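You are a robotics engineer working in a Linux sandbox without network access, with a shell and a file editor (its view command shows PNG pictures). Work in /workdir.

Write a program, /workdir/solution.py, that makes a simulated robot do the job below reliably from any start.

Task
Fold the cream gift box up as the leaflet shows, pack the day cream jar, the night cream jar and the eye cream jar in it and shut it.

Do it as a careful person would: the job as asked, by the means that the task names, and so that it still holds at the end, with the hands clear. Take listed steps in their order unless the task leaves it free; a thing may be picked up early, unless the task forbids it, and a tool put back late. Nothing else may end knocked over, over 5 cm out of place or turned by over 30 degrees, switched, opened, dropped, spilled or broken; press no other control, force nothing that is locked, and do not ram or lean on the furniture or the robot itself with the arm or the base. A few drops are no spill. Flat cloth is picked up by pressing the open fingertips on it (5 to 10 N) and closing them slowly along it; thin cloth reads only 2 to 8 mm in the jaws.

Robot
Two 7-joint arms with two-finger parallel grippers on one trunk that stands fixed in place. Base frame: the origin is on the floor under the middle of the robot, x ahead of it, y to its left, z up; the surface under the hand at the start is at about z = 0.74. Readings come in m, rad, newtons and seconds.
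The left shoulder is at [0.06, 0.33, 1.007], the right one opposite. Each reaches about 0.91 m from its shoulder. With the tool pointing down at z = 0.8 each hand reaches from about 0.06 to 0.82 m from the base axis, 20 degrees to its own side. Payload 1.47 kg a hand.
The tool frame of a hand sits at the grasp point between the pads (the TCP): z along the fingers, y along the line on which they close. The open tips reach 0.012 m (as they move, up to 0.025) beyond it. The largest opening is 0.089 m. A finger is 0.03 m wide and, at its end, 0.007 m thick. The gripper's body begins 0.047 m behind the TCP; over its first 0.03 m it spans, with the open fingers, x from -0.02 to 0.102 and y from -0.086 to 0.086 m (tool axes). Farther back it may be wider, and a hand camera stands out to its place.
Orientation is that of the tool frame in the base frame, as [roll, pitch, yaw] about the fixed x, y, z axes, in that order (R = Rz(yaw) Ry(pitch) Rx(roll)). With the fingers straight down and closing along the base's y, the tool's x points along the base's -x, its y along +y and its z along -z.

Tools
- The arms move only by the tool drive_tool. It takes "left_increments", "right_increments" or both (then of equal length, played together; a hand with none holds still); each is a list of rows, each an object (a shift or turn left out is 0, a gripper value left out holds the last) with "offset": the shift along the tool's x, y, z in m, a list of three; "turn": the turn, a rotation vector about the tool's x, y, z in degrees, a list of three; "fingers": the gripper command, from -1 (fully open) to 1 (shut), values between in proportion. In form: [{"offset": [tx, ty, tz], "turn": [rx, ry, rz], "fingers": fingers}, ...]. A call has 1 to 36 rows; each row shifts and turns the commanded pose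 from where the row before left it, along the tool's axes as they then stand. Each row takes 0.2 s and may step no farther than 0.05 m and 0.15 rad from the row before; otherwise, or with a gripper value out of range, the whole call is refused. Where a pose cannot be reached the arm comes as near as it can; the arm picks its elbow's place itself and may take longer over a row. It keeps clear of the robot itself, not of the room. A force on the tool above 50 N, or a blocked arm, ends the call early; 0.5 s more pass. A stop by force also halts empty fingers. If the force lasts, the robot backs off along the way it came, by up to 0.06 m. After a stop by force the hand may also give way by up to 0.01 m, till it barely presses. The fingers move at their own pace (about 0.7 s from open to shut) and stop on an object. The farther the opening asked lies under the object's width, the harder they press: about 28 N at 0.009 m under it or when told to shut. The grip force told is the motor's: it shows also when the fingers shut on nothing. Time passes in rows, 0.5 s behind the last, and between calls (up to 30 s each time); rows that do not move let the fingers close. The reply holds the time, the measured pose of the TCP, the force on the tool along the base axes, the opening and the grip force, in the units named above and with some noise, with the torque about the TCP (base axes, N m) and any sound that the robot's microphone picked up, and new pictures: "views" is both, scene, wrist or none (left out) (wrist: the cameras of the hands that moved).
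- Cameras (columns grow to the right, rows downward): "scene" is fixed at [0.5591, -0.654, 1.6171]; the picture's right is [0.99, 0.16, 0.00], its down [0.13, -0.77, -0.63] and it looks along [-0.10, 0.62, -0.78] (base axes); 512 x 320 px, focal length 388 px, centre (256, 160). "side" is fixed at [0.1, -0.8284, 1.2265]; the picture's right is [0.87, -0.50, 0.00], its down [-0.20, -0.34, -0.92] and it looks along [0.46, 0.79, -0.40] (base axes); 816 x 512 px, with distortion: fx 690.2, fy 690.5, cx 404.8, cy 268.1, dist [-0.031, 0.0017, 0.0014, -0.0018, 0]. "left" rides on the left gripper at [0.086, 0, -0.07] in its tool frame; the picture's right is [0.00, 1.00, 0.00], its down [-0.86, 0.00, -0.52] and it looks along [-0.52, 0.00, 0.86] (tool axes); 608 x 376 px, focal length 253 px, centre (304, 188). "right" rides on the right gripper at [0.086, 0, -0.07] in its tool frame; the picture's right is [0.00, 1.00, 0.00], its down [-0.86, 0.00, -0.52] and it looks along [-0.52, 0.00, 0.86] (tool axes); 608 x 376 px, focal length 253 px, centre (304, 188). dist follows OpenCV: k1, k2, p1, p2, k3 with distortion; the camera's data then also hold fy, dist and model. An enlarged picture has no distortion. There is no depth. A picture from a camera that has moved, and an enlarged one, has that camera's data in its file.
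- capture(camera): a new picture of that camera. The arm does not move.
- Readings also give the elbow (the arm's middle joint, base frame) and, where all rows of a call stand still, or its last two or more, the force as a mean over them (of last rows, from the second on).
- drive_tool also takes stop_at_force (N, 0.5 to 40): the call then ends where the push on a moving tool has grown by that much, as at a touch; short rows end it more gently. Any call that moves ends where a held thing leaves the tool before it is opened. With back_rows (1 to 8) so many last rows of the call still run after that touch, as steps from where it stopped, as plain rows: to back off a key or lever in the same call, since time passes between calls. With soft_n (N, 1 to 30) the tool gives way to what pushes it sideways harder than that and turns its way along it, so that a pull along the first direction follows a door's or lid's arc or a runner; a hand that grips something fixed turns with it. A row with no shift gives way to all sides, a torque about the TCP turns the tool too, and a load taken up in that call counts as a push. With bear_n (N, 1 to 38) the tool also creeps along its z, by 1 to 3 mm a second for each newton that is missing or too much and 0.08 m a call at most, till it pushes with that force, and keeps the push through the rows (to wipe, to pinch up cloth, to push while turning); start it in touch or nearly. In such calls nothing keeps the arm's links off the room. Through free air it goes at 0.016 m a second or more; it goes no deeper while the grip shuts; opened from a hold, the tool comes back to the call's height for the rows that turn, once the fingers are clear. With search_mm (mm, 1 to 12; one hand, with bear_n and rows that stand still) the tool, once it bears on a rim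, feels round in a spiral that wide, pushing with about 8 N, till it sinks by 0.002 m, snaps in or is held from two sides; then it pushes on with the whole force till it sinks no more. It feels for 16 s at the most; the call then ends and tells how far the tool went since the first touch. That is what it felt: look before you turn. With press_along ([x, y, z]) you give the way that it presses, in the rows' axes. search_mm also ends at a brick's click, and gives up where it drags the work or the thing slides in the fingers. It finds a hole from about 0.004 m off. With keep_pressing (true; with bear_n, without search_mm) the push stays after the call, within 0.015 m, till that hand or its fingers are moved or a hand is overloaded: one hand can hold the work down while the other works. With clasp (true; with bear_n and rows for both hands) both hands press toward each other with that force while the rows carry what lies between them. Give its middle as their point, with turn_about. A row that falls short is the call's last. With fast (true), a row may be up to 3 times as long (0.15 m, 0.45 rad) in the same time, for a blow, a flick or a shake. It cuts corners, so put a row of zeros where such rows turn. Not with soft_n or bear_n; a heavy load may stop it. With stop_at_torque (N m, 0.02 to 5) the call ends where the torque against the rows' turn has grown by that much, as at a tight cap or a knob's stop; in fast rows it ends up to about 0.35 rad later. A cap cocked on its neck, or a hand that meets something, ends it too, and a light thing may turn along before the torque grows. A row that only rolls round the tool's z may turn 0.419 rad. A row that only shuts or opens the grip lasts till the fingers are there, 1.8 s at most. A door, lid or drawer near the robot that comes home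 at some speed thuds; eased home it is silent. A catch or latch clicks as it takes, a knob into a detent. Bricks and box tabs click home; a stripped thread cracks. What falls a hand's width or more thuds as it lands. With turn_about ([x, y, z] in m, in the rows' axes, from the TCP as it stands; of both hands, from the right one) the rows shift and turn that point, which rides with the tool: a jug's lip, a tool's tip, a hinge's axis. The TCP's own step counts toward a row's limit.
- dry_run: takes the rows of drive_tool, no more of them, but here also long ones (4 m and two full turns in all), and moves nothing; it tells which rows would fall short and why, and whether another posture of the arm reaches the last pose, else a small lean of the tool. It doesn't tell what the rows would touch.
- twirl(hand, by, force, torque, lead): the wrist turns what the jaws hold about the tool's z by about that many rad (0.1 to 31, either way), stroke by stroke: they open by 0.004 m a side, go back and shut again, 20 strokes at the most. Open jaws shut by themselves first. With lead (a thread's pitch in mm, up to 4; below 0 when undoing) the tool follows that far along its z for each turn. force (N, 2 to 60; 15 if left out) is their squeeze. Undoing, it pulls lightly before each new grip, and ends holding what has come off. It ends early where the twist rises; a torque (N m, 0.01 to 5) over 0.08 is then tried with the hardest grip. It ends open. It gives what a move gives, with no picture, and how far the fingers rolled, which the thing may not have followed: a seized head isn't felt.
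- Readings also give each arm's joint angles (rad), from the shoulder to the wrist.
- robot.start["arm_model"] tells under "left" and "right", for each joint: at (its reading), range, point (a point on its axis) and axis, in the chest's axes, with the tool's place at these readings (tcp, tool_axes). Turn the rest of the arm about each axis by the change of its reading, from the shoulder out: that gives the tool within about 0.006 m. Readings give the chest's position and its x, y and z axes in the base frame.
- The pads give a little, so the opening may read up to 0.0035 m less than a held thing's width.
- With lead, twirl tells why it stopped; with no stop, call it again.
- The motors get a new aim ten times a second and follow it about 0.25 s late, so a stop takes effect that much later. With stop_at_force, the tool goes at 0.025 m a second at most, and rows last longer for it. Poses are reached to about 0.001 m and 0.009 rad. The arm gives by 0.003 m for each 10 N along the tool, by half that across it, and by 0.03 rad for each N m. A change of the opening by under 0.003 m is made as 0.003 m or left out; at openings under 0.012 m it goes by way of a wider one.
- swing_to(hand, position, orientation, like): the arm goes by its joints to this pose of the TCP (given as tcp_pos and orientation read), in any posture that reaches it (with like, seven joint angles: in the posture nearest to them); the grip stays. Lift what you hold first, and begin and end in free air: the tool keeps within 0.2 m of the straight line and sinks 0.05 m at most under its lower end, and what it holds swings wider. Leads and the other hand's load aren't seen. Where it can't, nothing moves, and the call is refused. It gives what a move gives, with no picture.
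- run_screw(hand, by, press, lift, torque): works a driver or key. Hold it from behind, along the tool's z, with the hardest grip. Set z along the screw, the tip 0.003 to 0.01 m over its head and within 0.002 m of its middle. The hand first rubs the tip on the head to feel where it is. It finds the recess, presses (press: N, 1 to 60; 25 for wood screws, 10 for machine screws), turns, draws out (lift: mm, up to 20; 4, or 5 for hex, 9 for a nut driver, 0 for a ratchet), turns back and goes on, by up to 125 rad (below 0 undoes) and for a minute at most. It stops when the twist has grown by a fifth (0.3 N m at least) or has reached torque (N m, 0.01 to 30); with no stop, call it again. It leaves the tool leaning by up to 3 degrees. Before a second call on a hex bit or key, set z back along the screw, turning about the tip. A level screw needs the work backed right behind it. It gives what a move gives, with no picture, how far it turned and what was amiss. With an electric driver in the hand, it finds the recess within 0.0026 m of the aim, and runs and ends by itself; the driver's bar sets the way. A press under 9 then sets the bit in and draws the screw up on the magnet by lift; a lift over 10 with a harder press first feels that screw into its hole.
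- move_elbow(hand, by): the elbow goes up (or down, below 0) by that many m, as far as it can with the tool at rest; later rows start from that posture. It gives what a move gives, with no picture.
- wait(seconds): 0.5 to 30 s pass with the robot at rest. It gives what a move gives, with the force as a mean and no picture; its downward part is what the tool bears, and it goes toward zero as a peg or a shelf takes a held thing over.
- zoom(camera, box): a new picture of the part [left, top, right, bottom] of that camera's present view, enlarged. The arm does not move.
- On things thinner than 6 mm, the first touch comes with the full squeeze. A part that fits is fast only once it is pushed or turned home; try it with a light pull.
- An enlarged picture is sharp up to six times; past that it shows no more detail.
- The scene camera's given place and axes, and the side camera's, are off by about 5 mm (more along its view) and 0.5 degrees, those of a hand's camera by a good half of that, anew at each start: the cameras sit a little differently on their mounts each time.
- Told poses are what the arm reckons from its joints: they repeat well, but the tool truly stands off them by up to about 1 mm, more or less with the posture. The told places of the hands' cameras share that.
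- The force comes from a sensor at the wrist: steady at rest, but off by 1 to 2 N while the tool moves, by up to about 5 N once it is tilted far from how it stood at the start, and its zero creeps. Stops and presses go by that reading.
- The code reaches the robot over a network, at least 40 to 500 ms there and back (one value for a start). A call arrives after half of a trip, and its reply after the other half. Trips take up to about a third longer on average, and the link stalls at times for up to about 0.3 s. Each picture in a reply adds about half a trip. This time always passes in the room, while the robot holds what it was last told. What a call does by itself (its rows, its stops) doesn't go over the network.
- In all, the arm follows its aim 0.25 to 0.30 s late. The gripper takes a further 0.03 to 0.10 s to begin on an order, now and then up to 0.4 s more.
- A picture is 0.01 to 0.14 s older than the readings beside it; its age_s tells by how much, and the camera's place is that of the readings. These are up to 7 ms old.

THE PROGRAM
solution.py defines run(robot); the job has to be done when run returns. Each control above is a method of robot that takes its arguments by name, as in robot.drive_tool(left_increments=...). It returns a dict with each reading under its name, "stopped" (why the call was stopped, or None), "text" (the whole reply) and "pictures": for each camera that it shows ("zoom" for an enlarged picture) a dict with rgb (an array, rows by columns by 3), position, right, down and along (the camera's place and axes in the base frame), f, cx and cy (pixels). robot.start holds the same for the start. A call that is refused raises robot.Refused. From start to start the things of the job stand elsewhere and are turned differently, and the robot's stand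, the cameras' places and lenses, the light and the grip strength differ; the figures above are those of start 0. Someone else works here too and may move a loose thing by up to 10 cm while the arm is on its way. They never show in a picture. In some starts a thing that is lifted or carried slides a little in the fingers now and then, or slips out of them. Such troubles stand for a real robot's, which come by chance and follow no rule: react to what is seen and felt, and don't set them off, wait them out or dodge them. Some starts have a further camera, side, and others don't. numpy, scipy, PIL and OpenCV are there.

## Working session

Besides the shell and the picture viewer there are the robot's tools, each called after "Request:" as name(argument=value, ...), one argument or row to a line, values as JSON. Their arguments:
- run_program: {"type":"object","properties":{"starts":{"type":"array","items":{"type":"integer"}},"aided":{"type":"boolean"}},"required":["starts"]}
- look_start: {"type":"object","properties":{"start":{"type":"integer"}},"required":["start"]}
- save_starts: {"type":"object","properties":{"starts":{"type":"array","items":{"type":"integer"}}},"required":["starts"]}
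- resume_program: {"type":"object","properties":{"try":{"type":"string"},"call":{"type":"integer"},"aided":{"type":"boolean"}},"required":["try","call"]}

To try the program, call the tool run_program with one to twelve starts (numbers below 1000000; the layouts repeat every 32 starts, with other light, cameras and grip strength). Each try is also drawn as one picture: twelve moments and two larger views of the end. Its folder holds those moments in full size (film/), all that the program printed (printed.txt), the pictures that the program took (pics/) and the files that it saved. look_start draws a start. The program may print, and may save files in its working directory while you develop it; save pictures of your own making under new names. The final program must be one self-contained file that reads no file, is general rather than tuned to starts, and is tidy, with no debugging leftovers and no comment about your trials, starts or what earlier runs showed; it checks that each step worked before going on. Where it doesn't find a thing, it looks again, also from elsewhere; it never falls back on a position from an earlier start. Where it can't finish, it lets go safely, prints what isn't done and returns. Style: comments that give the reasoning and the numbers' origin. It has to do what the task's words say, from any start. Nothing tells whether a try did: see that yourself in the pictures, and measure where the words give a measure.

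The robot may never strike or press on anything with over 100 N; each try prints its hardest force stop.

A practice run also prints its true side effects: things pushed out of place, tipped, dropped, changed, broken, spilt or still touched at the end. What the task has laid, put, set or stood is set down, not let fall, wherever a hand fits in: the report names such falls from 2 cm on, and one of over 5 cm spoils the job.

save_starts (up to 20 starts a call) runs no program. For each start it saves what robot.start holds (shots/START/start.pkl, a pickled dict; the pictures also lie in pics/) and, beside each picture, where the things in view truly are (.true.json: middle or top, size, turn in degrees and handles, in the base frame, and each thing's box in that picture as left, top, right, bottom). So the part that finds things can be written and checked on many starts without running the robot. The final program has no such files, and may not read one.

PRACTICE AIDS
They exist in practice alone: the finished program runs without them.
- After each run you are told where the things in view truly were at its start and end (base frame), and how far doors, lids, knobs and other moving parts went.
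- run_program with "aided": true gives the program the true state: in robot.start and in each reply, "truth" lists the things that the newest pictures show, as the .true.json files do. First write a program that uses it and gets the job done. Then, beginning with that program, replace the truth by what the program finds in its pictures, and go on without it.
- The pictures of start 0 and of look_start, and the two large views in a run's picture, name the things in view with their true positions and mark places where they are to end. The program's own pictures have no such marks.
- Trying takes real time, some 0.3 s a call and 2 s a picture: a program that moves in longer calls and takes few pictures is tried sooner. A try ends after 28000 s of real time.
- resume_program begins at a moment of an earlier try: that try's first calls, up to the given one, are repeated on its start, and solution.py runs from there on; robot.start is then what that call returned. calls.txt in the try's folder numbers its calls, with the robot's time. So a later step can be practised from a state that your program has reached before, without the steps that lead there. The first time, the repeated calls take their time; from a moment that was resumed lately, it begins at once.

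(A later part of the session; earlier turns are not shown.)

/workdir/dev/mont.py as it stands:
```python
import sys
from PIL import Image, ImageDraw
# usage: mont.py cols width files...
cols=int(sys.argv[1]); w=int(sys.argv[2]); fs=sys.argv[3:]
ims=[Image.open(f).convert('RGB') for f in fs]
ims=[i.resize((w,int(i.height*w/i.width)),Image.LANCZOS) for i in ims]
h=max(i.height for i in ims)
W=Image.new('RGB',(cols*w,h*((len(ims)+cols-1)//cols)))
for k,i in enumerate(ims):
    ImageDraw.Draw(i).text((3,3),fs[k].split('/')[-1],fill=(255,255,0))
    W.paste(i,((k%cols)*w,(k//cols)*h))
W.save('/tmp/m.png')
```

Request:
run_program(
  starts=[13,23,3],
  aided=true,
)

```text
start 13: the program ran to its end; ended at 43 s after 22 calls; force stops 0; side effects: none; picture: runs/013_start13/film.png
truly, at the start (base frame, m): cream gift box middle [0.523, 0.017, 0.741], turned -95.0 degrees; day cream jar middle [0.575, 0.256, 0.752], turned 108.0 degrees; cream gift box inside top [0.524, 0.017, 0.743], turned -95.0 degrees; night cream jar middle [0.422, -0.286, 0.752], turned 10.0 degrees; eye cream jar middle [0.637, -0.306, 0.752], turned 155.0 degrees; cream gift box left front ear middle [0.453, 0.137, 0.741], turned to -0.0 degrees (shut 90.0, open 0.0); cream gift box front wall middle [0.445, 0.024, 0.741], turned to -0.0 degrees (shut 90.0, open 0.0); cream gift box wall top middle [0.42, 0.026, 0.741], turned to -0.0 degrees (shut 90.0, open 0.0); cream gift box inner wall middle [0.396, 0.029, 0.741], turned to 0.0 degrees (shut 90.0, open 0.0); cream gift box left side middle [0.533, 0.13, 0.741], turned to 0.0 degrees (shut 90.0, open 0.0); cream gift box left back ear middle [0.61, 0.123, 0.741], turned to 0.0 degrees (shut 90.0, open 0.0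); cream gift box back wall middle [0.601, 0.011, 0.741], turned to -0.0 degrees (shut 90.0, open 0.0); cream gift box right front ear middle [0.433, -0.088, 0.741], turned to -0.0 degrees (shut 90.0, open 0.0); cream gift box right side middle [0.513, -0.095, 0.741], turned to 0.0 degrees (shut 90.0, open 0.0); cream gift box right back ear middle [0.59, -0.102, 0.741], turned to 0.0 degrees (shut 90.0, open 0.0); cream gift box left lid wing middle [0.685, 0.106, 0.741], turned to 0.0 degrees (shut 90.0, open 0.0)
truly, at the end (base frame, m): cream gift box middle [0.524, 0.02, 0.742], turned -79.0 degrees; day cream jar middle [0.575, 0.256, 0.752], turned 108.0 degrees; cream gift box inside top [0.526, 0.02, 0.743], turned -79.0 degrees; night cream jar middle [0.422, -0.286, 0.752], turned 10.0 degrees; eye cream jar middle [0.637, -0.306, 0.752], turned 155.0 degrees; cream gift box right side middle [0.547, -0.091, 0.741], turned to -0.0 degrees (shut 90.0, open 0.0); cream gift box left side middle [0.502, 0.131, 0.741], turned to 0.0 degrees (shut 90.0, open 0.0); cream gift box left front ear middle [0.423, 0.115, 0.742], turned to 0.2 degrees (shut 90.0, open 0.0); cream gift box right back ear middle [0.623, -0.076, 0.742], turned to 0.3 degrees (shut 90.0, open 0.0); cream gift box right front ear middle [0.468, -0.107, 0.742], turned to 0.2 degrees (shut 90.0, open 0.0); cream gift box left back ear middle [0.578, 0.146, 0.742], turned to 0.4 degrees (shut 90.0, open 0.0); cream gift box front wall middle [0.447, 0.004, 0.742], turned to 0.1 degrees (shut 90.0, open 0.0); cream gift box back wall middle [0.601, 0.035, 0.742], turned to 0.0 degrees (shut 90.0, open 0.0); cream gift box right lid wing middle [0.695, -0.05, 0.742], turned to 0.0 degrees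 (shut 90.0, open 0.0); cream gift box wall top middle [0.423, -0.001, 0.742], turned to 0.0 degrees (shut 90.0, open 0.0); cream gift box inner wall middle [0.399, -0.006, 0.742], turned to 0.0 degrees (shut 90.0, open 0.0)
truly, parts that move: cream gift box left front ear turns from 90 (shut) to 0 (open) degrees: -0 at the start, -0 to 0.2 on the way, 0.2 at the end; cream gift box front wall turns from 90 (shut) to 0 (open) degrees: -0 at the start, -0 to 0.1 on the way, 0.1 at the end; cream gift box wall top turns from 90 (shut) to 0 (open) degrees: -0 at the start, -0 to -0 on the way, 0 at the end; cream gift box inner wall turns from 90 (shut) to 0 (open) degrees: 0 at the start, 0 to 0 on the way, 0 at the end; cream gift box left side turns from 90 (shut) to 0 (open) degrees: 0 at the start, 0 to 0.1 on the way, 0 at the end; cream gift box left back ear turns from 90 (shut) to 0 (open) degrees: 0 at the start, 0 to 0.4 on the way, 0.4 at the end; cream gift box back wall turns from 90 (shut) to 0 (open) degrees: -0 at the start, -0 to -0 on the way, 0 at the end; cream gift box right front ear turns from 90 (shut) to 0 (open) degrees: -0 at the start, -0 to 0.2 on the way, 0.2 at the end
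t0 6456.949237346649
press [0.3 0.6 0. ] -0.0 [0.3, 0.0, 0.0] [-2.9, -2.1, 10.6] t 6.6 5.2
twist -17 [-0.3  1.2  0. ] -0.6 [0.2, -0.1, 0.0] [1.3, -1.7, 7.9] t 10.5 7.2
drag y40 [-2.1 25.3  0. ] -3.2 [0.2, 0.0, 0.0] [0.9, -3.7, 9.7] t 16.0 9.7
drag back fast [-0.4  4.5  0. ] -0.5 [0.2, 0.1, 0.3] [-0.3, 3.2, 7.6] t 18.7 10.9
up [-1.2  2.7  0. ] -0.1 [0.1, 0.1, 0.0] [-0.1, 0.0, 0.0] t 21.7 13.2
press2 [0.3 0.2 0. ] 0.1 [-2.3, 1.1, 7.1] [-1.7, -1.6, 5.9] t 28.5 17.7
turn 23 [ 4.3 -4.2  0. ] 13.2 [2.3, 1.4, 6.4] [-3.7, -1.7, 9.7] t 36.1 20.2
wait10 21.09101700782776
wait10 free 10.814205169677734
cap 1.7951953411102295
t1 6529.443022489548

start 23: the program ran to its end; ended at 43 s after 22 calls; force stops 1, the hardest at 50 N; side effects: none; picture: runs/013_start23/film.png
truly, at the start (base frame, m): cream gift box middle [0.626, -0.03, 0.741], turned 90.0 degrees; day cream jar middle [0.536, 0.225, 0.752], turned 157.0 degrees; cream gift box inside top [0.624, -0.03, 0.743], turned 90.0 degrees; night cream jar middle [0.514, -0.352, 0.752], turned 67.0 degrees; eye cream jar middle [0.621, -0.249, 0.752], turned -7.0 degrees; cream gift box right lid wing middle [0.472, 0.071, 0.741], turned to 0.0 degrees (shut 90.0, open 0.0); cream gift box right back ear middle [0.548, 0.082, 0.741], turned to 0.0 degrees (shut 90.0, open 0.0); cream gift box left lid wing middle [0.472, -0.134, 0.741], turned to 0.0 degrees (shut 90.0, open 0.0); cream gift box lid middle [0.474, -0.031, 0.741], turned to -0.0 degrees (shut 90.0, open 0.0); cream gift box lid flap middle [0.406, -0.031, 0.741], turned to 0.0 degrees (shut 90.0, open 0.0); cream gift box left back ear middle [0.549, -0.144, 0.741], turned to 0.0 degrees (shut 90.0, open 0.0); cream gift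 box back wall middle [0.547, -0.031, 0.741], turned to -0.0 degrees (shut 90.0, open 0.0); cream gift box right side middle [0.625, 0.083, 0.741], turned to 0.0 degrees (shut 90.0, open 0.0); cream gift box left side middle [0.626, -0.144, 0.741], turned to 0.0 degrees (shut 90.0, open 0.0); cream gift box right front ear middle [0.706, 0.083, 0.741], turned to -0.0 degrees (shut 90.0, open 0.0); cream gift box front wall middle [0.704, -0.03, 0.741], turned to -0.0 degrees (shut 90.0, open 0.0)
truly, at the end (base frame, m): cream gift box middle [0.626, -0.02, 0.742], turned 107.0 degrees; day cream jar middle [0.536, 0.225, 0.752], turned 157.0 degrees; cream gift box inside top [0.625, -0.021, 0.743], turned 107.0 degrees; night cream jar middle [0.514, -0.352, 0.752], turned 67.0 degrees; eye cream jar middle [0.621, -0.249, 0.752], turned -7.0 degrees; cream gift box left side middle [0.659, -0.129, 0.742], turned to -0.0 degrees (shut 90.0, open 0.0); cream gift box right side middle [0.594, 0.088, 0.741], turned to -0.0 degrees (shut 90.0, open 0.0); cream gift box right back ear middle [0.519, 0.065, 0.742], turned to 0.2 degrees (shut 90.0, open 0.0); cream gift box left front ear middle [0.736, -0.105, 0.742], turned to 0.3 degrees (shut 90.0, open 0.0); cream gift box left back ear middle [0.585, -0.151, 0.742], turned to 1.0 degrees (shut 90.0, open 0.0); cream gift box right front ear middle [0.671, 0.111, 0.742], turned to 0.2 degrees (shut 90.0, open 0.0); cream gift box back wall middle [0.552, -0.043, 0.742], turned to 0.0 degrees (shut 90.0, open 0.0); cream gift box front wall middle [0.701, 0.002, 0.742], turned to 0.2 degrees (shut 90.0, open 0.0); cream gift box right lid wing middle [0.45, 0.033, 0.742], turned to 0.0 degrees (shut 90.0, open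 0.0); cream gift box wall top middle [0.725, 0.009, 0.742], turned to -0.0 degrees (shut 90.0, open 0.0); cream gift box inner wall middle [0.749, 0.017, 0.742], turned to -0.0 degrees (shut 90.0, open 0.0)
truly, parts that move: cream gift box right lid wing turns from 90 (shut) to 0 (open) degrees: 0 at the start, 0 to 0 on the way, 0 at the end; cream gift box right back ear turns from 90 (shut) to 0 (open) degrees: 0 at the start, 0 to 0.3 on the way, 0.2 at the end; cream gift box left lid wing turns from 90 (shut) to 0 (open) degrees: 0 at the start, 0 to 0.1 on the way, 0.1 at the end; cream gift box lid turns from 90 (shut) to 0 (open) degrees: -0 at the start, -0.1 to -0 on the way, 0 at the end; cream gift box lid flap turns from 90 (shut) to 0 (open) degrees: 0 at the start, 0 to 0 on the way, 0 at the end; cream gift box left back ear turns from 90 (shut) to 0 (open) degrees: 0 at the start, 0 to 1.1 on the way, 1 at the end; cream gift box back wall turns from 90 (shut) to 0 (open) degrees: -0 at the start, -0 to 0.1 on the way, 0 at the end; cream gift box right side turns from 90 (shut) to 0 (open) degrees: 0 at the start, 0 to 0.2 on the way, -0 at the end
t0 6456.029327392578
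press [0.8 0.2 0. ] -0.0 [-0.1, 0.2, -0.4] [-3.7, -1.5, 10.4] t 6.5 4.7
twist -17 [0. 1. 0.] -0.5 [-0.1, 0.2, -0.5] [0.8, -1.2, 8.2] t 10.7 6.9
drag y40 [-1.4 30.5  0. ] 4.3 [-0.1, 0.2, -0.4] [-0.4, -3.7, 9.0] t 16.3 9.4
drag back fast [-1.   9.4  0. ] 0.9 [-0.3, -0.1, -0.4] [-0.8, 3.4, 8.2] t 19.2 10.6
up [-1.7  8.2  0. ] 0.9 [-0.4, -0.1, -0.3] [-0.6, -0.2, -0.4] t 22.0 12.3
STOP stopped in row 1 (right hand): the force on the tool passed its limit at 50 N (the readings are from after the stop); the commanded pose is now the measured one
press2 [-0.1  0.6  0. ] -0.9 [-0.3, 0.1, -0.2] [-0.3, -0.1, 2.7] t 29.5 17.4
turn 23 [0.1 7.1 0. ] 10.5 [1.8, 2.1, 6.0] [-3.7, -2.3, 9.9] t 36.7 19.8
wait10 21.456694841384888
STOP stopped in row 2 (right hand): the held thing left the tool; the commanded pose is now the measured one
wait10 free 11.230469942092896
cap 2.146038770675659
t1 6530.246298313141

start 3: the program ran to its end; ended at 46 s after 22 calls; force stops 0; side effects: none; picture: runs/013_start3/film.png
truly, at the start (base frame, m): cream gift box middle [0.64, -0.038, 0.741], turned 86.0 degrees; day cream jar middle [0.483, 0.115, 0.752], turned 7.0 degrees; cream gift box inside top [0.638, -0.038, 0.743], turned 86.0 degrees; night cream jar middle [0.704, -0.28, 0.752], turned 57.0 degrees; eye cream jar middle [0.465, -0.273, 0.752], turned 19.0 degrees; cream gift box right lid wing middle [0.493, 0.074, 0.741], turned to 0.0 degrees (shut 90.0, open 0.0); cream gift box lid flap middle [0.421, -0.024, 0.741], turned to 0.0 degrees (shut 90.0, open 0.0); cream gift box lid middle [0.489, -0.028, 0.741], turned to -0.0 degrees (shut 90.0, open 0.0); cream gift box right back ear middle [0.57, 0.08, 0.741], turned to 0.0 degrees (shut 90.0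, open 0.0); cream gift box back wall middle [0.562, -0.033, 0.741], turned to -0.0 degrees (shut 90.0, open 0.0); cream gift box right side middle [0.647, 0.075, 0.741], turned to 0.0 degrees (shut 90.0, open 0.0); cream gift box left lid wing middle [0.48, -0.131, 0.741], turned to 0.0 degrees (shut 90.0, open 0.0); cream gift box left back ear middle [0.555, -0.146, 0.741], turned to 0.0 degrees (shut 90.0, open 0.0); cream gift box right front ear middle [0.728, 0.069, 0.741], turned to -0.0 degrees (shut 90.0, open 0.0); cream gift box left side middle [0.633, -0.151, 0.741], turned to 0.0 degrees (shut 90.0, open 0.0); cream gift box front wall middle [0.718, -0.043, 0.741], turned to -0.0 degrees (shut 90.0, open 0.0)
truly, at the end (base frame, m): cream gift box middle [0.64, -0.034, 0.742], turned 104.0 degrees; day cream jar middle [0.482, 0.14, 0.752], turned 7.0 degrees; cream gift box inside top [0.638, -0.034, 0.743], turned 104.0 degrees; night cream jar middle [0.704, -0.28, 0.752], turned 57.0 degrees; eye cream jar middle [0.465, -0.273, 0.752], turned 19.0 degrees; cream gift box left side middle [0.667, -0.144, 0.742], turned to -0.0 degrees (shut 90.0, open 0.0); cream gift box right side middle [0.612, 0.076, 0.741], turned to 0.0 degrees (shut 90.0, open 0.0); cream gift box right back ear middle [0.537, 0.057, 0.742], turned to 1.1 degrees (shut 90.0, open 0.0); cream gift box left front ear middle [0.745, -0.124, 0.742], turned to 0.3 degrees (shut 90.0, open 0.0); cream gift box left back ear middle [0.592, -0.162, 0.742], turned to 0.4 degrees (shut 90.0, open 0.0); cream gift box right front ear middle [0.69, 0.095, 0.742], turned to 0.2 degrees (shut 90.0, open 0.0); cream gift box front wall middle [0.716, -0.015, 0.742], turned to 0.1 degrees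 (shut 90.0, open 0.0); cream gift box back wall middle [0.564, -0.053, 0.742], turned to 0.0 degrees (shut 90.0, open 0.0); cream gift box right lid wing middle [0.466, 0.028, 0.742], turned to 0.0 degrees (shut 90.0, open 0.0); cream gift box wall top middle [0.74, -0.009, 0.742], turned to -0.0 degrees (shut 90.0, open 0.0); cream gift box inner wall middle [0.764, -0.003, 0.742], turned to -0.0 degrees (shut 90.0, open 0.0)
truly, parts that move: cream gift box right lid wing turns from 90 (shut) to 0 (open) degrees: 0 at the start, 0 to 0 on the way, 0 at the end; cream gift box lid flap turns from 90 (shut) to 0 (open) degrees: 0 at the start, 0 to 0 on the way, 0 at the end; cream gift box lid turns from 90 (shut) to 0 (open) degrees: -0 at the start, -0 to -0 on the way, -0 at the end; cream gift box right back ear turns from 90 (shut) to 0 (open) degrees: 0 at the start, 0 to 1.1 on the way, 1.1 at the end; cream gift box back wall turns from 90 (shut) to 0 (open) degrees: -0 at the start, -0 to -0 on the way, 0 at the end; cream gift box right side turns from 90 (shut) to 0 (open) degrees: 0 at the start, 0 to 0.2 on the way, 0 at the end; cream gift box left lid wing turns from 90 (shut) to 0 (open) degrees: 0 at the start, 0 to 0 on the way, 0 at the end; cream gift box left back ear turns from 90 (shut) to 0 (open) degrees: 0 at the start, 0 to 0.4 on the way, 0.4 at the end
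t0 6457.23402762413
press [0.6 0.2 0. ] 0.0 [-0.1, 0.2, 0.1] [-3.0, -1.0, 9.2] t 6.8 5.4
twist -17 [0.  0.5 0. ] -0.2 [0.2, 0.2, 0.2] [-0.5, -1.2, 8.3] t 11.6 7.7
drag y40 [-1.4 27.9  0. ] 5.0 [0.1, 0.3, 0.0] [-0.2, -3.3, 8.4] t 17.8 10.4
drag back fast [-1.3  5.5  0. ] 1.2 [0.0, 0.1, 0.2] [-0.6, 2.9, 7.4] t 21.4 12.0
up [-1.9  4.4  0. ] 1.2 [0.0, 0.0, 0.2] [0.0, -0.4, -0.6] t 23.9 13.7
press2 [-0.   0.2  0. ] -0.1 [-2.0, 1.2, 6.0] [-2.3, -0.2, 6.6] t 32.0 19.2
turn 23 [-0.6  5.7  0. ] 10.9 [1.6, 1.5, 6.6] [-2.3, -1.2, 8.0] t 40.5 21.9
wait10 21.56482720375061
wait10 free 11.943201541900635
cap 1.715360403060913
t1 6536.175913333893
```

```bash
cd /workdir/dev
cat > rect.py <<'E'
import pickle,numpy as np,cv2
def rect(p,x0=0.15,x1=1.15,y0=-0.65,y1=0.65,res=0.005,z=0.74):
    X,Y=np.meshgrid(np.arange(x1,x0,-res),np.arange(y1,y0,-res),indexing='ij')
    d=np.stack([X,Y,np.full_like(X,z)],-1)-p['position']
    w=d@p['along']; u=(d@p['right'])/w*p['f']+p['cx']; v=(d@p['down'])/w*p['f']+p['cy']
    u[w<0]=-9
    return cv2.remap(p['rgb'],u.astype('f4'),v.astype('f4'),cv2.INTER_LINEAR)
if __name__=='__main__':
    ims=[]
    for i in range(32):
        s=pickle.load(open(f'/workdir/shots/{i}/start.pkl','rb'))
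        im=rect(s['pictures']['scene']).copy()
        for x in (0.3,0.4,0.8,0.9): cv2.line(im,(100,int((1.15-x)/.005)),(160,int((1.15-x)/.005)),(255,0,0),1)
        cv2.putText(im,str(i),(3,15),0,0.5,(255,255,0)); ims.append(im)
    ims+= [ims[0]*0]*3
    cv2.imwrite('/tmp/m.png',np.vstack([np.hstack(ims[r*7:r*7+7]) for r in range(5)])[...,::-1])
E
python3 rect.py
```

```text
(no output)
```

View /tmp/m.png

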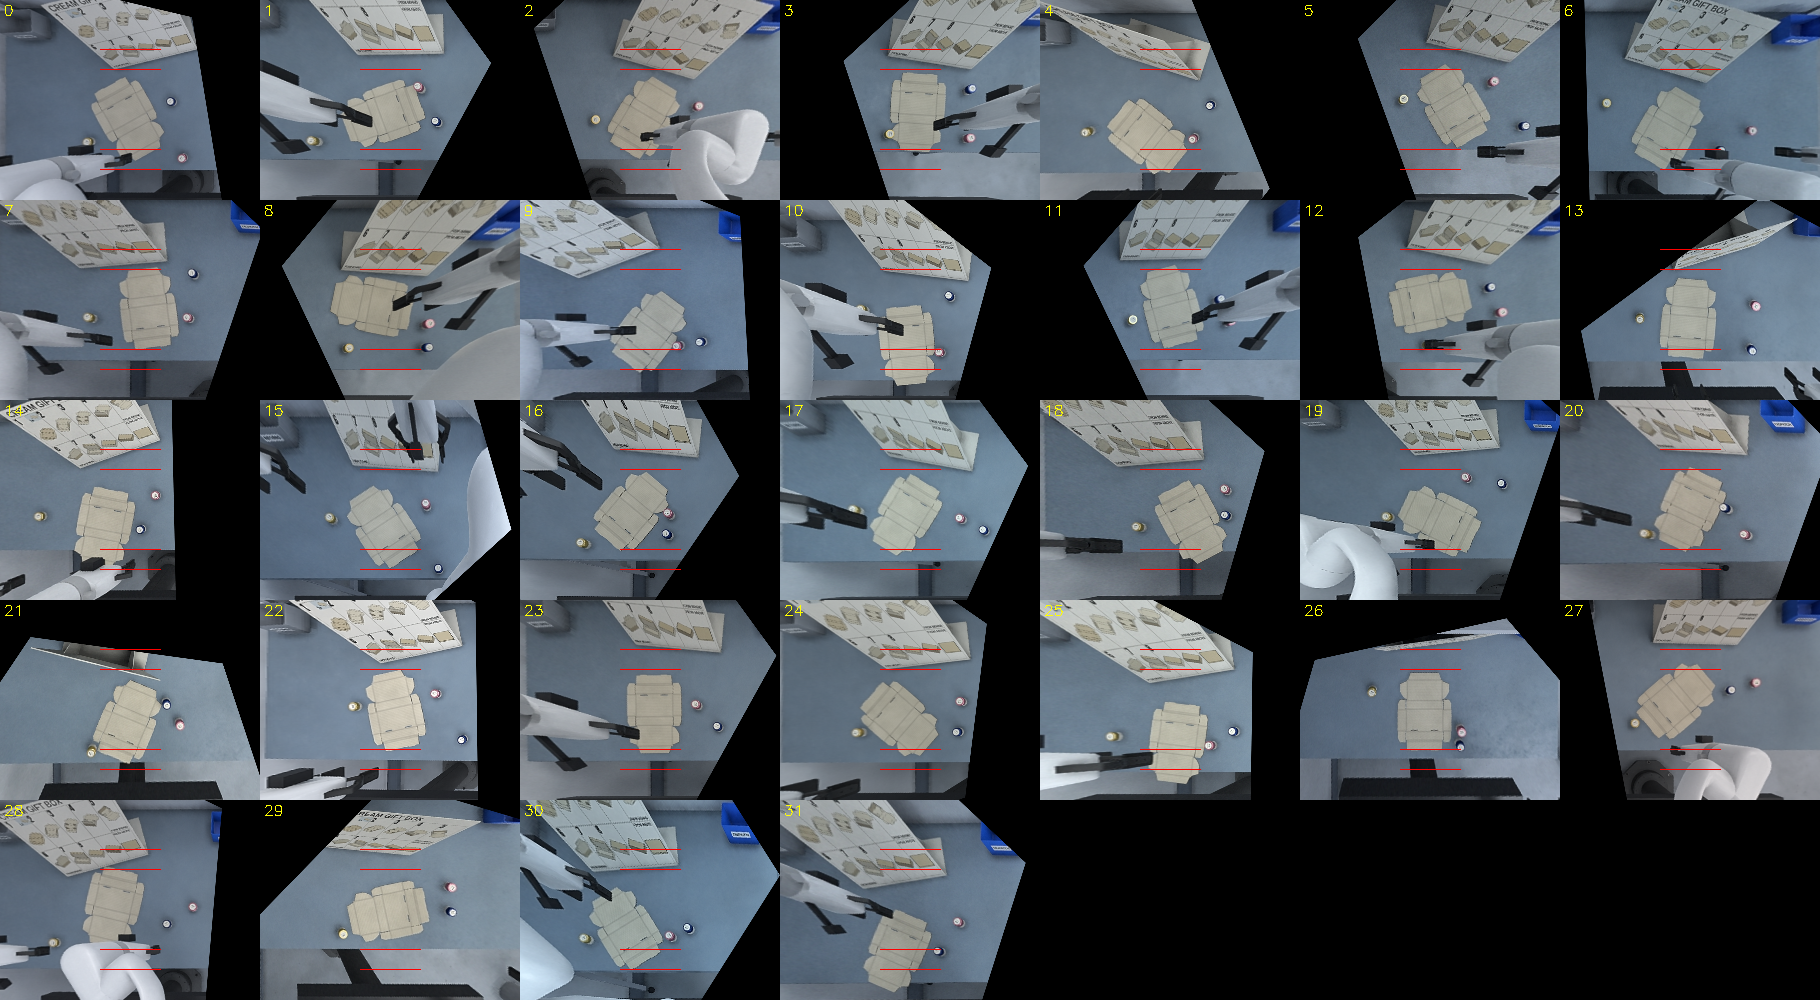

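```bash
cd /workdir; sed -n 12,18p runs/013_start23/calls.txt | cut -c1-300; cd runs/013_start23/film; python3 /workdir/dev/mont.py 3 500 03* 04* 05*
```

```text
12 12.4 s capture
13 15.1 s drive_tool
14 16.4 s drive_tool
15 17.4 s drive_tool
16 17.5 s capture
17 19.8 s drive_tool
18 19.9 s capture
```

View /tmp/m.png

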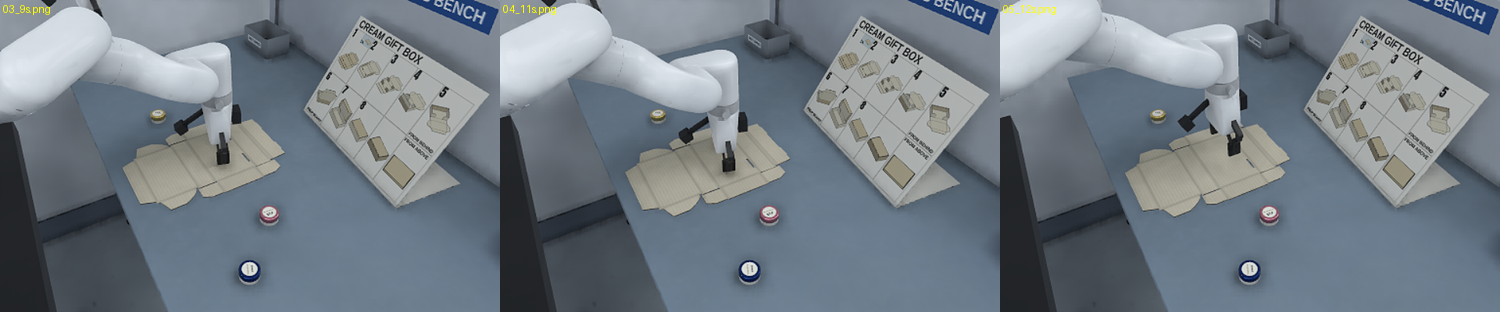

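```bash
cd /workdir; ls; ls dev; cat dev/lib0.py; cat dev/e6.py
```

```text
dev
pics
runs
shots
solution.py
start0
e1.py
e2.py
e3.py
e4.py
e5.py
e6.py
e7.py
lib0.py
mont.py
rect.py
import numpy as np, math, pickle
from scipy.spatial.transform import Rotation as Rot
np.set_printoptions(precision=4,suppress=True,linewidth=200)
def rpy(o): return Rot.from_euler('xyz',o).as_matrix()
def rv(v): return Rot.from_rotvec(v).as_matrix()
def logr(R): return Rot.from_matrix(R).as_rotvec()
def Rz(a): return rv([0,0,a])
DOWN=np.diag([-1.,1.,-1.])
def unit(v):
    v=np.array(v,float); return v/np.linalg.norm(v)
def frame(z,x=None,y=None):
    z=unit(z)
    if x is not None:
        x=np.array(x,float); x=unit(x-z*(x@z)); y=np.cross(z,x)
    else:
        y=np.array(y,float); y=unit(y-z*(y@z)); x=np.cross(y,z)
    return np.column_stack([x,y,z])
class Bot:
    def __init__(s,robot):
        s.r=robot; s.last=robot.start; s.truth={}
        s.cmd={}; s.note(robot.start); s.sync()
    def note(s,rep):
        if 'left_tcp_pos' in rep: s.last=rep
        for t in rep.get('truth',[]) or []: s.truth[t['name'].replace('cream gift box ','')]=t
        return rep
    def pose(s,h): return np.array(s.last[h+'_tcp_pos'],float), rpy(s.last[h+'_orientation'])
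    def sync(s,hs=('left','right')):
        for h in hs: s.cmd[h]=s.pose(h)
    def path(s,h,wps,step=0.04,turn=0.14):
        p,R=s.cmd[h]; out=[]
        for w in wps:
            p1=np.array(w[0],float) if w[0] is not None else p; R1=w[1] if w[1] is not None else R
            g=w[2] if len(w)>2 else None
            d=logr(R.T@R1)
            n=max(1,math.ceil(np.linalg.norm(p1-p)/step-1e-6),math.ceil(np.linalg.norm(d)/turn-1e-6))
            for i in range(1,n+1): out.append((p+(p1-p)*i/n,R@rv(d*i/n),g))
            p,R=p1,R1
        return out
    def rows(s,h,pts):
        p,R=s.cmd[h]; rows=[]
        for p1,R1,g in pts:
            row={'offset':(R.T@(p1-p)).tolist(),'turn':np.degrees(logr(R.T@R1)).tolist()}
            if g is not None: row['fingers']=float(g)
            rows.append(row); p,R=p1,R1
        s.cmd[h]=(p,R)
        return rows
    def go(s,left=None,right=None,step=0.04,turn=0.14,views=None,**kw):
        P={h:s.path(h,w,step,turn) for h,w in(('left',left),('right',right)) if w}
        n=max(len(v) for v in P.values())
        for h in P: P[h]+=[(P[h][-1][0],P[h][-1][1],None)]*(n-len(P[h]))
        for i in range(0,n,36):
            a={h+'_increments':s.rows(h,P[h][i:i+36]) for h in P}
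            if views and i+36>=n: a['views']=views
            rep=s.note(s.r.drive_tool(**a,**kw))
            if rep['stopped']:
                print('STOP',rep['stopped']); s.sync(P); break
        return rep
    def show(s,h,tag=''):
        L=s.last; p,R=s.pose(h)
        print(tag,h,'p',p,'err',(p-s.cmd[h][0])*1000,'rot',np.degrees(logr(R@s.cmd[h][1].T)).round(2),'F',L[h+'_force'],'T',L[h+'_wrist_torque'],'w',L[h+'_width'])
    def box(s):
        t=s.truth['cream gift box']; return np.array(t['centre']),np.radians(t['yaw'])
    def angles(s):
        return {k:v['now'] for k,v in s.truth.items() if 'now' in v}
PIV={'back wall':(0,56.6),'front wall':(0,-56.6),'inner wall':(0,-106.5),'left back ear':(-113.7,53.2),'left front ear':(-113.7,-53.2),'left lid wing':(-86.9,151.3),'left side':(-91.5,0),'lid':(0,99.6),'lid flap':(0,202.7),'right back ear':(113.7,53.2),'right front ear':(113.7,-53.2),'right lid wing':(86.9,151.3),'right side':(91.5,0),'wall top':(0,-99.6)}
def flat_pose(b):
    A=[(0,0)];B=[b.truth['cream gift box']['centre'][:2]]
    for k,v in PIV.items():
        if k in b.truth: A.append(v);B.append(b.truth[k]['pivot'][:2])
    A=np.array(A)/1000;B=np.array(B); a=A-A.mean(0);c=B-B.mean(0)
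    th=math.atan2((a[:,0]*c[:,1]-a[:,1]*c[:,0]).sum(),(a*c).sum())
    R=Rz(th); return np.r_[B.mean(0)-R[:2,:2]@A.mean(0),0.74],R
def tiplen(w): return float(np.interp(w,[0,.022,.044,.06,.075,.0888],[.0243,.0247,.0235,.0208,.0170,.0123]))
def run(robot):
    b=Bot(robot)
    c,B=flat_pose(b)
    P=lambda x,y,z:c+B@np.array([x,y,z])/1000
    R0=B@Rz(np.pi/2)@DOWN
    def at(pt,R,off): return (pt-R@np.array(off)/1000,R)
    def ang():
        b.note(robot.capture(camera='right'))
        return b.angles().get('right side')
    def q():
        p,R=b.pose('right'); return (B.T@(p+R@np.array(tip)/1000-c)*1000).round(1)[[0,2]]
    def F(): return (B.T@np.array(b.last['right_force'])).round(1)[[0,2]]
    # twist test
    b.go(left=[([0.45,0.35,1.0],None)],right=[at(P(0,0,60),R0,[0,0,12.3])+(-1,)])
    b.go(right=[at(P(0,0,6),R0,[0,0,12.3])]); b.go(right=[at(P(0,0,1),R0,[0,0,12.3])]); b.show('right')
    b.go(right=[at(P(0,0,1),Rz(-0.3)@R0,[0,0,12.3])],turn=0.05,views='both'); b.show('right'); c1,B1=flat_pose(b); print('twist',c1-c,np.degrees(logr(B1@B.T))[2])
    b.go(right=[at(P(20,0,1),Rz(-0.3)@R0,[0,0,12.3])],step=0.005,views='both'); b.show('right'); c1,B1=flat_pose(b); print('drag',c1-c,np.degrees(logr(B1@B.T))[2])
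    b.go(right=[at(P(20,0,150),R0,[0,0,12.3])],views='both')
    c,B=flat_pose(b);R0=B@Rz(np.pi/2)@DOWN
    RL=rv(B[:,1]*-0.55)@R0
    tip=[0,-44.4,12.3]
    b.go(left=[at(P(-75,0,100),RL,[0,6.2,24.3])+(1,)],right=[at(P(140,0,100),R0,tip)+(-1,)])
    b.go(left=[at(P(-75,0,10),RL,[0,6.2,24.3])])
    b.go(left=[at(P(-75,0,-9),RL,[0,6.2,24.3])]); b.show('left')
    RR=rv(B[:,1]*np.radians(5))@R0
    b.go(right=[at(P(142,0,30),RR,tip,),at(P(142,0,5),RR,tip)])
    b.go(right=[at(P(142,0,-1.5),RR,tip)]); z0=q()[1]
    b.go(right=[at(P(135,0,z0-0.4),RR,tip),at(P(123,0,z0-0.4),RR,tip)],step=0.004)
    print('z0',z0,q(),F())
    e=q()[0]; pre=e-123; hx=e-42; r=42-pre
    b.go(right=[at(P(hx+r*np.cos(t)+1.*np.sin(t),0,z0+r*np.sin(t)),RR,tip) for t in np.radians(np.arange(5,51,5))]); print(q(),F(),ang())
    b.go(right=[at(P(145,0,25),RR,tip)],step=0.01); print('rel',ang())
    b.go(left=[at(P(-75,0,-3),RL,[0,6.2,24.3])])
    tip=[0,-22,23.5]
    RR=rv(B[:,1]*np.radians(30))@R0
    b.go(right=[at(P(145,0,8),RR,tip)+(0,)]); b.go(right=[(None,None)]*3)
    t=b.truth['right side']; hx=(B.T@(np.array(t['pivot'])-c))[0]*1000; print('hx',hx)
    def way(a0,a1):
        w=[]
        for th in np.linspace(a0,a1,10):
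            t=np.radians(th); r=32
            RR=rv(B[:,1]*np.radians(max(30-max(th-40,0)*0.3,5)))@R0
            w.append(at(P(hx+r*np.cos(t)+1.5*np.sin(t),0,max(1.5+r*np.sin(t)-1.5*np.cos(t),5)),RR,tip))
        return w
    for top,hold in ((70,0),(90,0),(90,0),(90,20),(110,0),(130,0),(140,0),(150,0),(160,0)):
        b.go(right=way(15,top),step=0.008); a=ang(); print(top,q(),F(),a,end=' ')
        if hold: robot.wait(seconds=hold); b.note(robot.wait(seconds=1)); print('held',F(),end=' ')
        b.go(right=way(top,15),step=0.008)
        print('->',ang(),F(),end=' '); robot.wait(seconds=10); print(ang())
    robot.wait(seconds=30); print(ang());robot.wait(seconds=30); print(ang())
```

```bash
cd /workdir; ls runs; ls start0 start0/pics; ls shots/0 shots/0/*; cat dev/rect.py; cat dev/mont.py
```

```text
003_start0
004_start0
005_start0
006_start0
007_start13
008_start13
009_start13
010_start13
011_start13
012_start13
013_start13
013_start23
013_start3
start0:
pics

start0/pics:
000_left.json
000_left.png
000_right.json
000_right.png
000_scene.json
000_scene.png
000_side.json
000_side.png
shots/0/start.pkl

shots/0:
pics
start.pkl

shots/0/pics:
000_left.json
000_left.png
000_left.true.json
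000_right.json
000_right.png
000_right.true.json
000_scene.json
000_scene.png
000_scene.true.json
000_side.json
000_side.png
000_side.true.json
import pickle,numpy as np,cv2
def rect(p,x0=0.15,x1=1.15,y0=-0.65,y1=0.65,res=0.005,z=0.74):
    X,Y=np.meshgrid(np.arange(x1,x0,-res),np.arange(y1,y0,-res),indexing='ij')
    d=np.stack([X,Y,np.full_like(X,z)],-1)-p['position']
    w=d@p['along']; u=(d@p['right'])/w*p['f']+p['cx']; v=(d@p['down'])/w*p['f']+p['cy']
    u[w<0]=-9
    return cv2.remap(p['rgb'],u.astype('f4'),v.astype('f4'),cv2.INTER_LINEAR)
if __name__=='__main__':
    ims=[]
    for i in range(32):
        s=pickle.load(open(f'/workdir/shots/{i}/start.pkl','rb'))
        im=rect(s['pictures']['scene']).copy()
        for x in (0.3,0.4,0.8,0.9): cv2.line(im,(100,int((1.15-x)/.005)),(160,int((1.15-x)/.005)),(255,0,0),1)
        cv2.putText(im,str(i),(3,15),0,0.5,(255,255,0)); ims.append(im)
    ims+= [ims[0]*0]*3
    cv2.imwrite('/tmp/m.png',np.vstack([np.hstack(ims[r*7:r*7+7]) for r in range(5)])[...,::-1])
import sys
from PIL import Image, ImageDraw
# usage: mont.py cols width files...
cols=int(sys.argv[1]); w=int(sys.argv[2]); fs=sys.argv[3:]
ims=[Image.open(f).convert('RGB') for f in fs]
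ims=[i.resize((w,int(i.height*w/i.width)),Image.LANCZOS) for i in ims]
h=max(i.height for i in ims)
W=Image.new('RGB',(cols*w,h*((len(ims)+cols-1)//cols)))
for k,i in enumerate(ims):
    ImageDraw.Draw(i).text((3,3),fs[k].split('/')[-1],fill=(255,255,0))
    W.paste(i,((k%cols)*w,(k//cols)*h))
W.save('/tmp/m.png')
```

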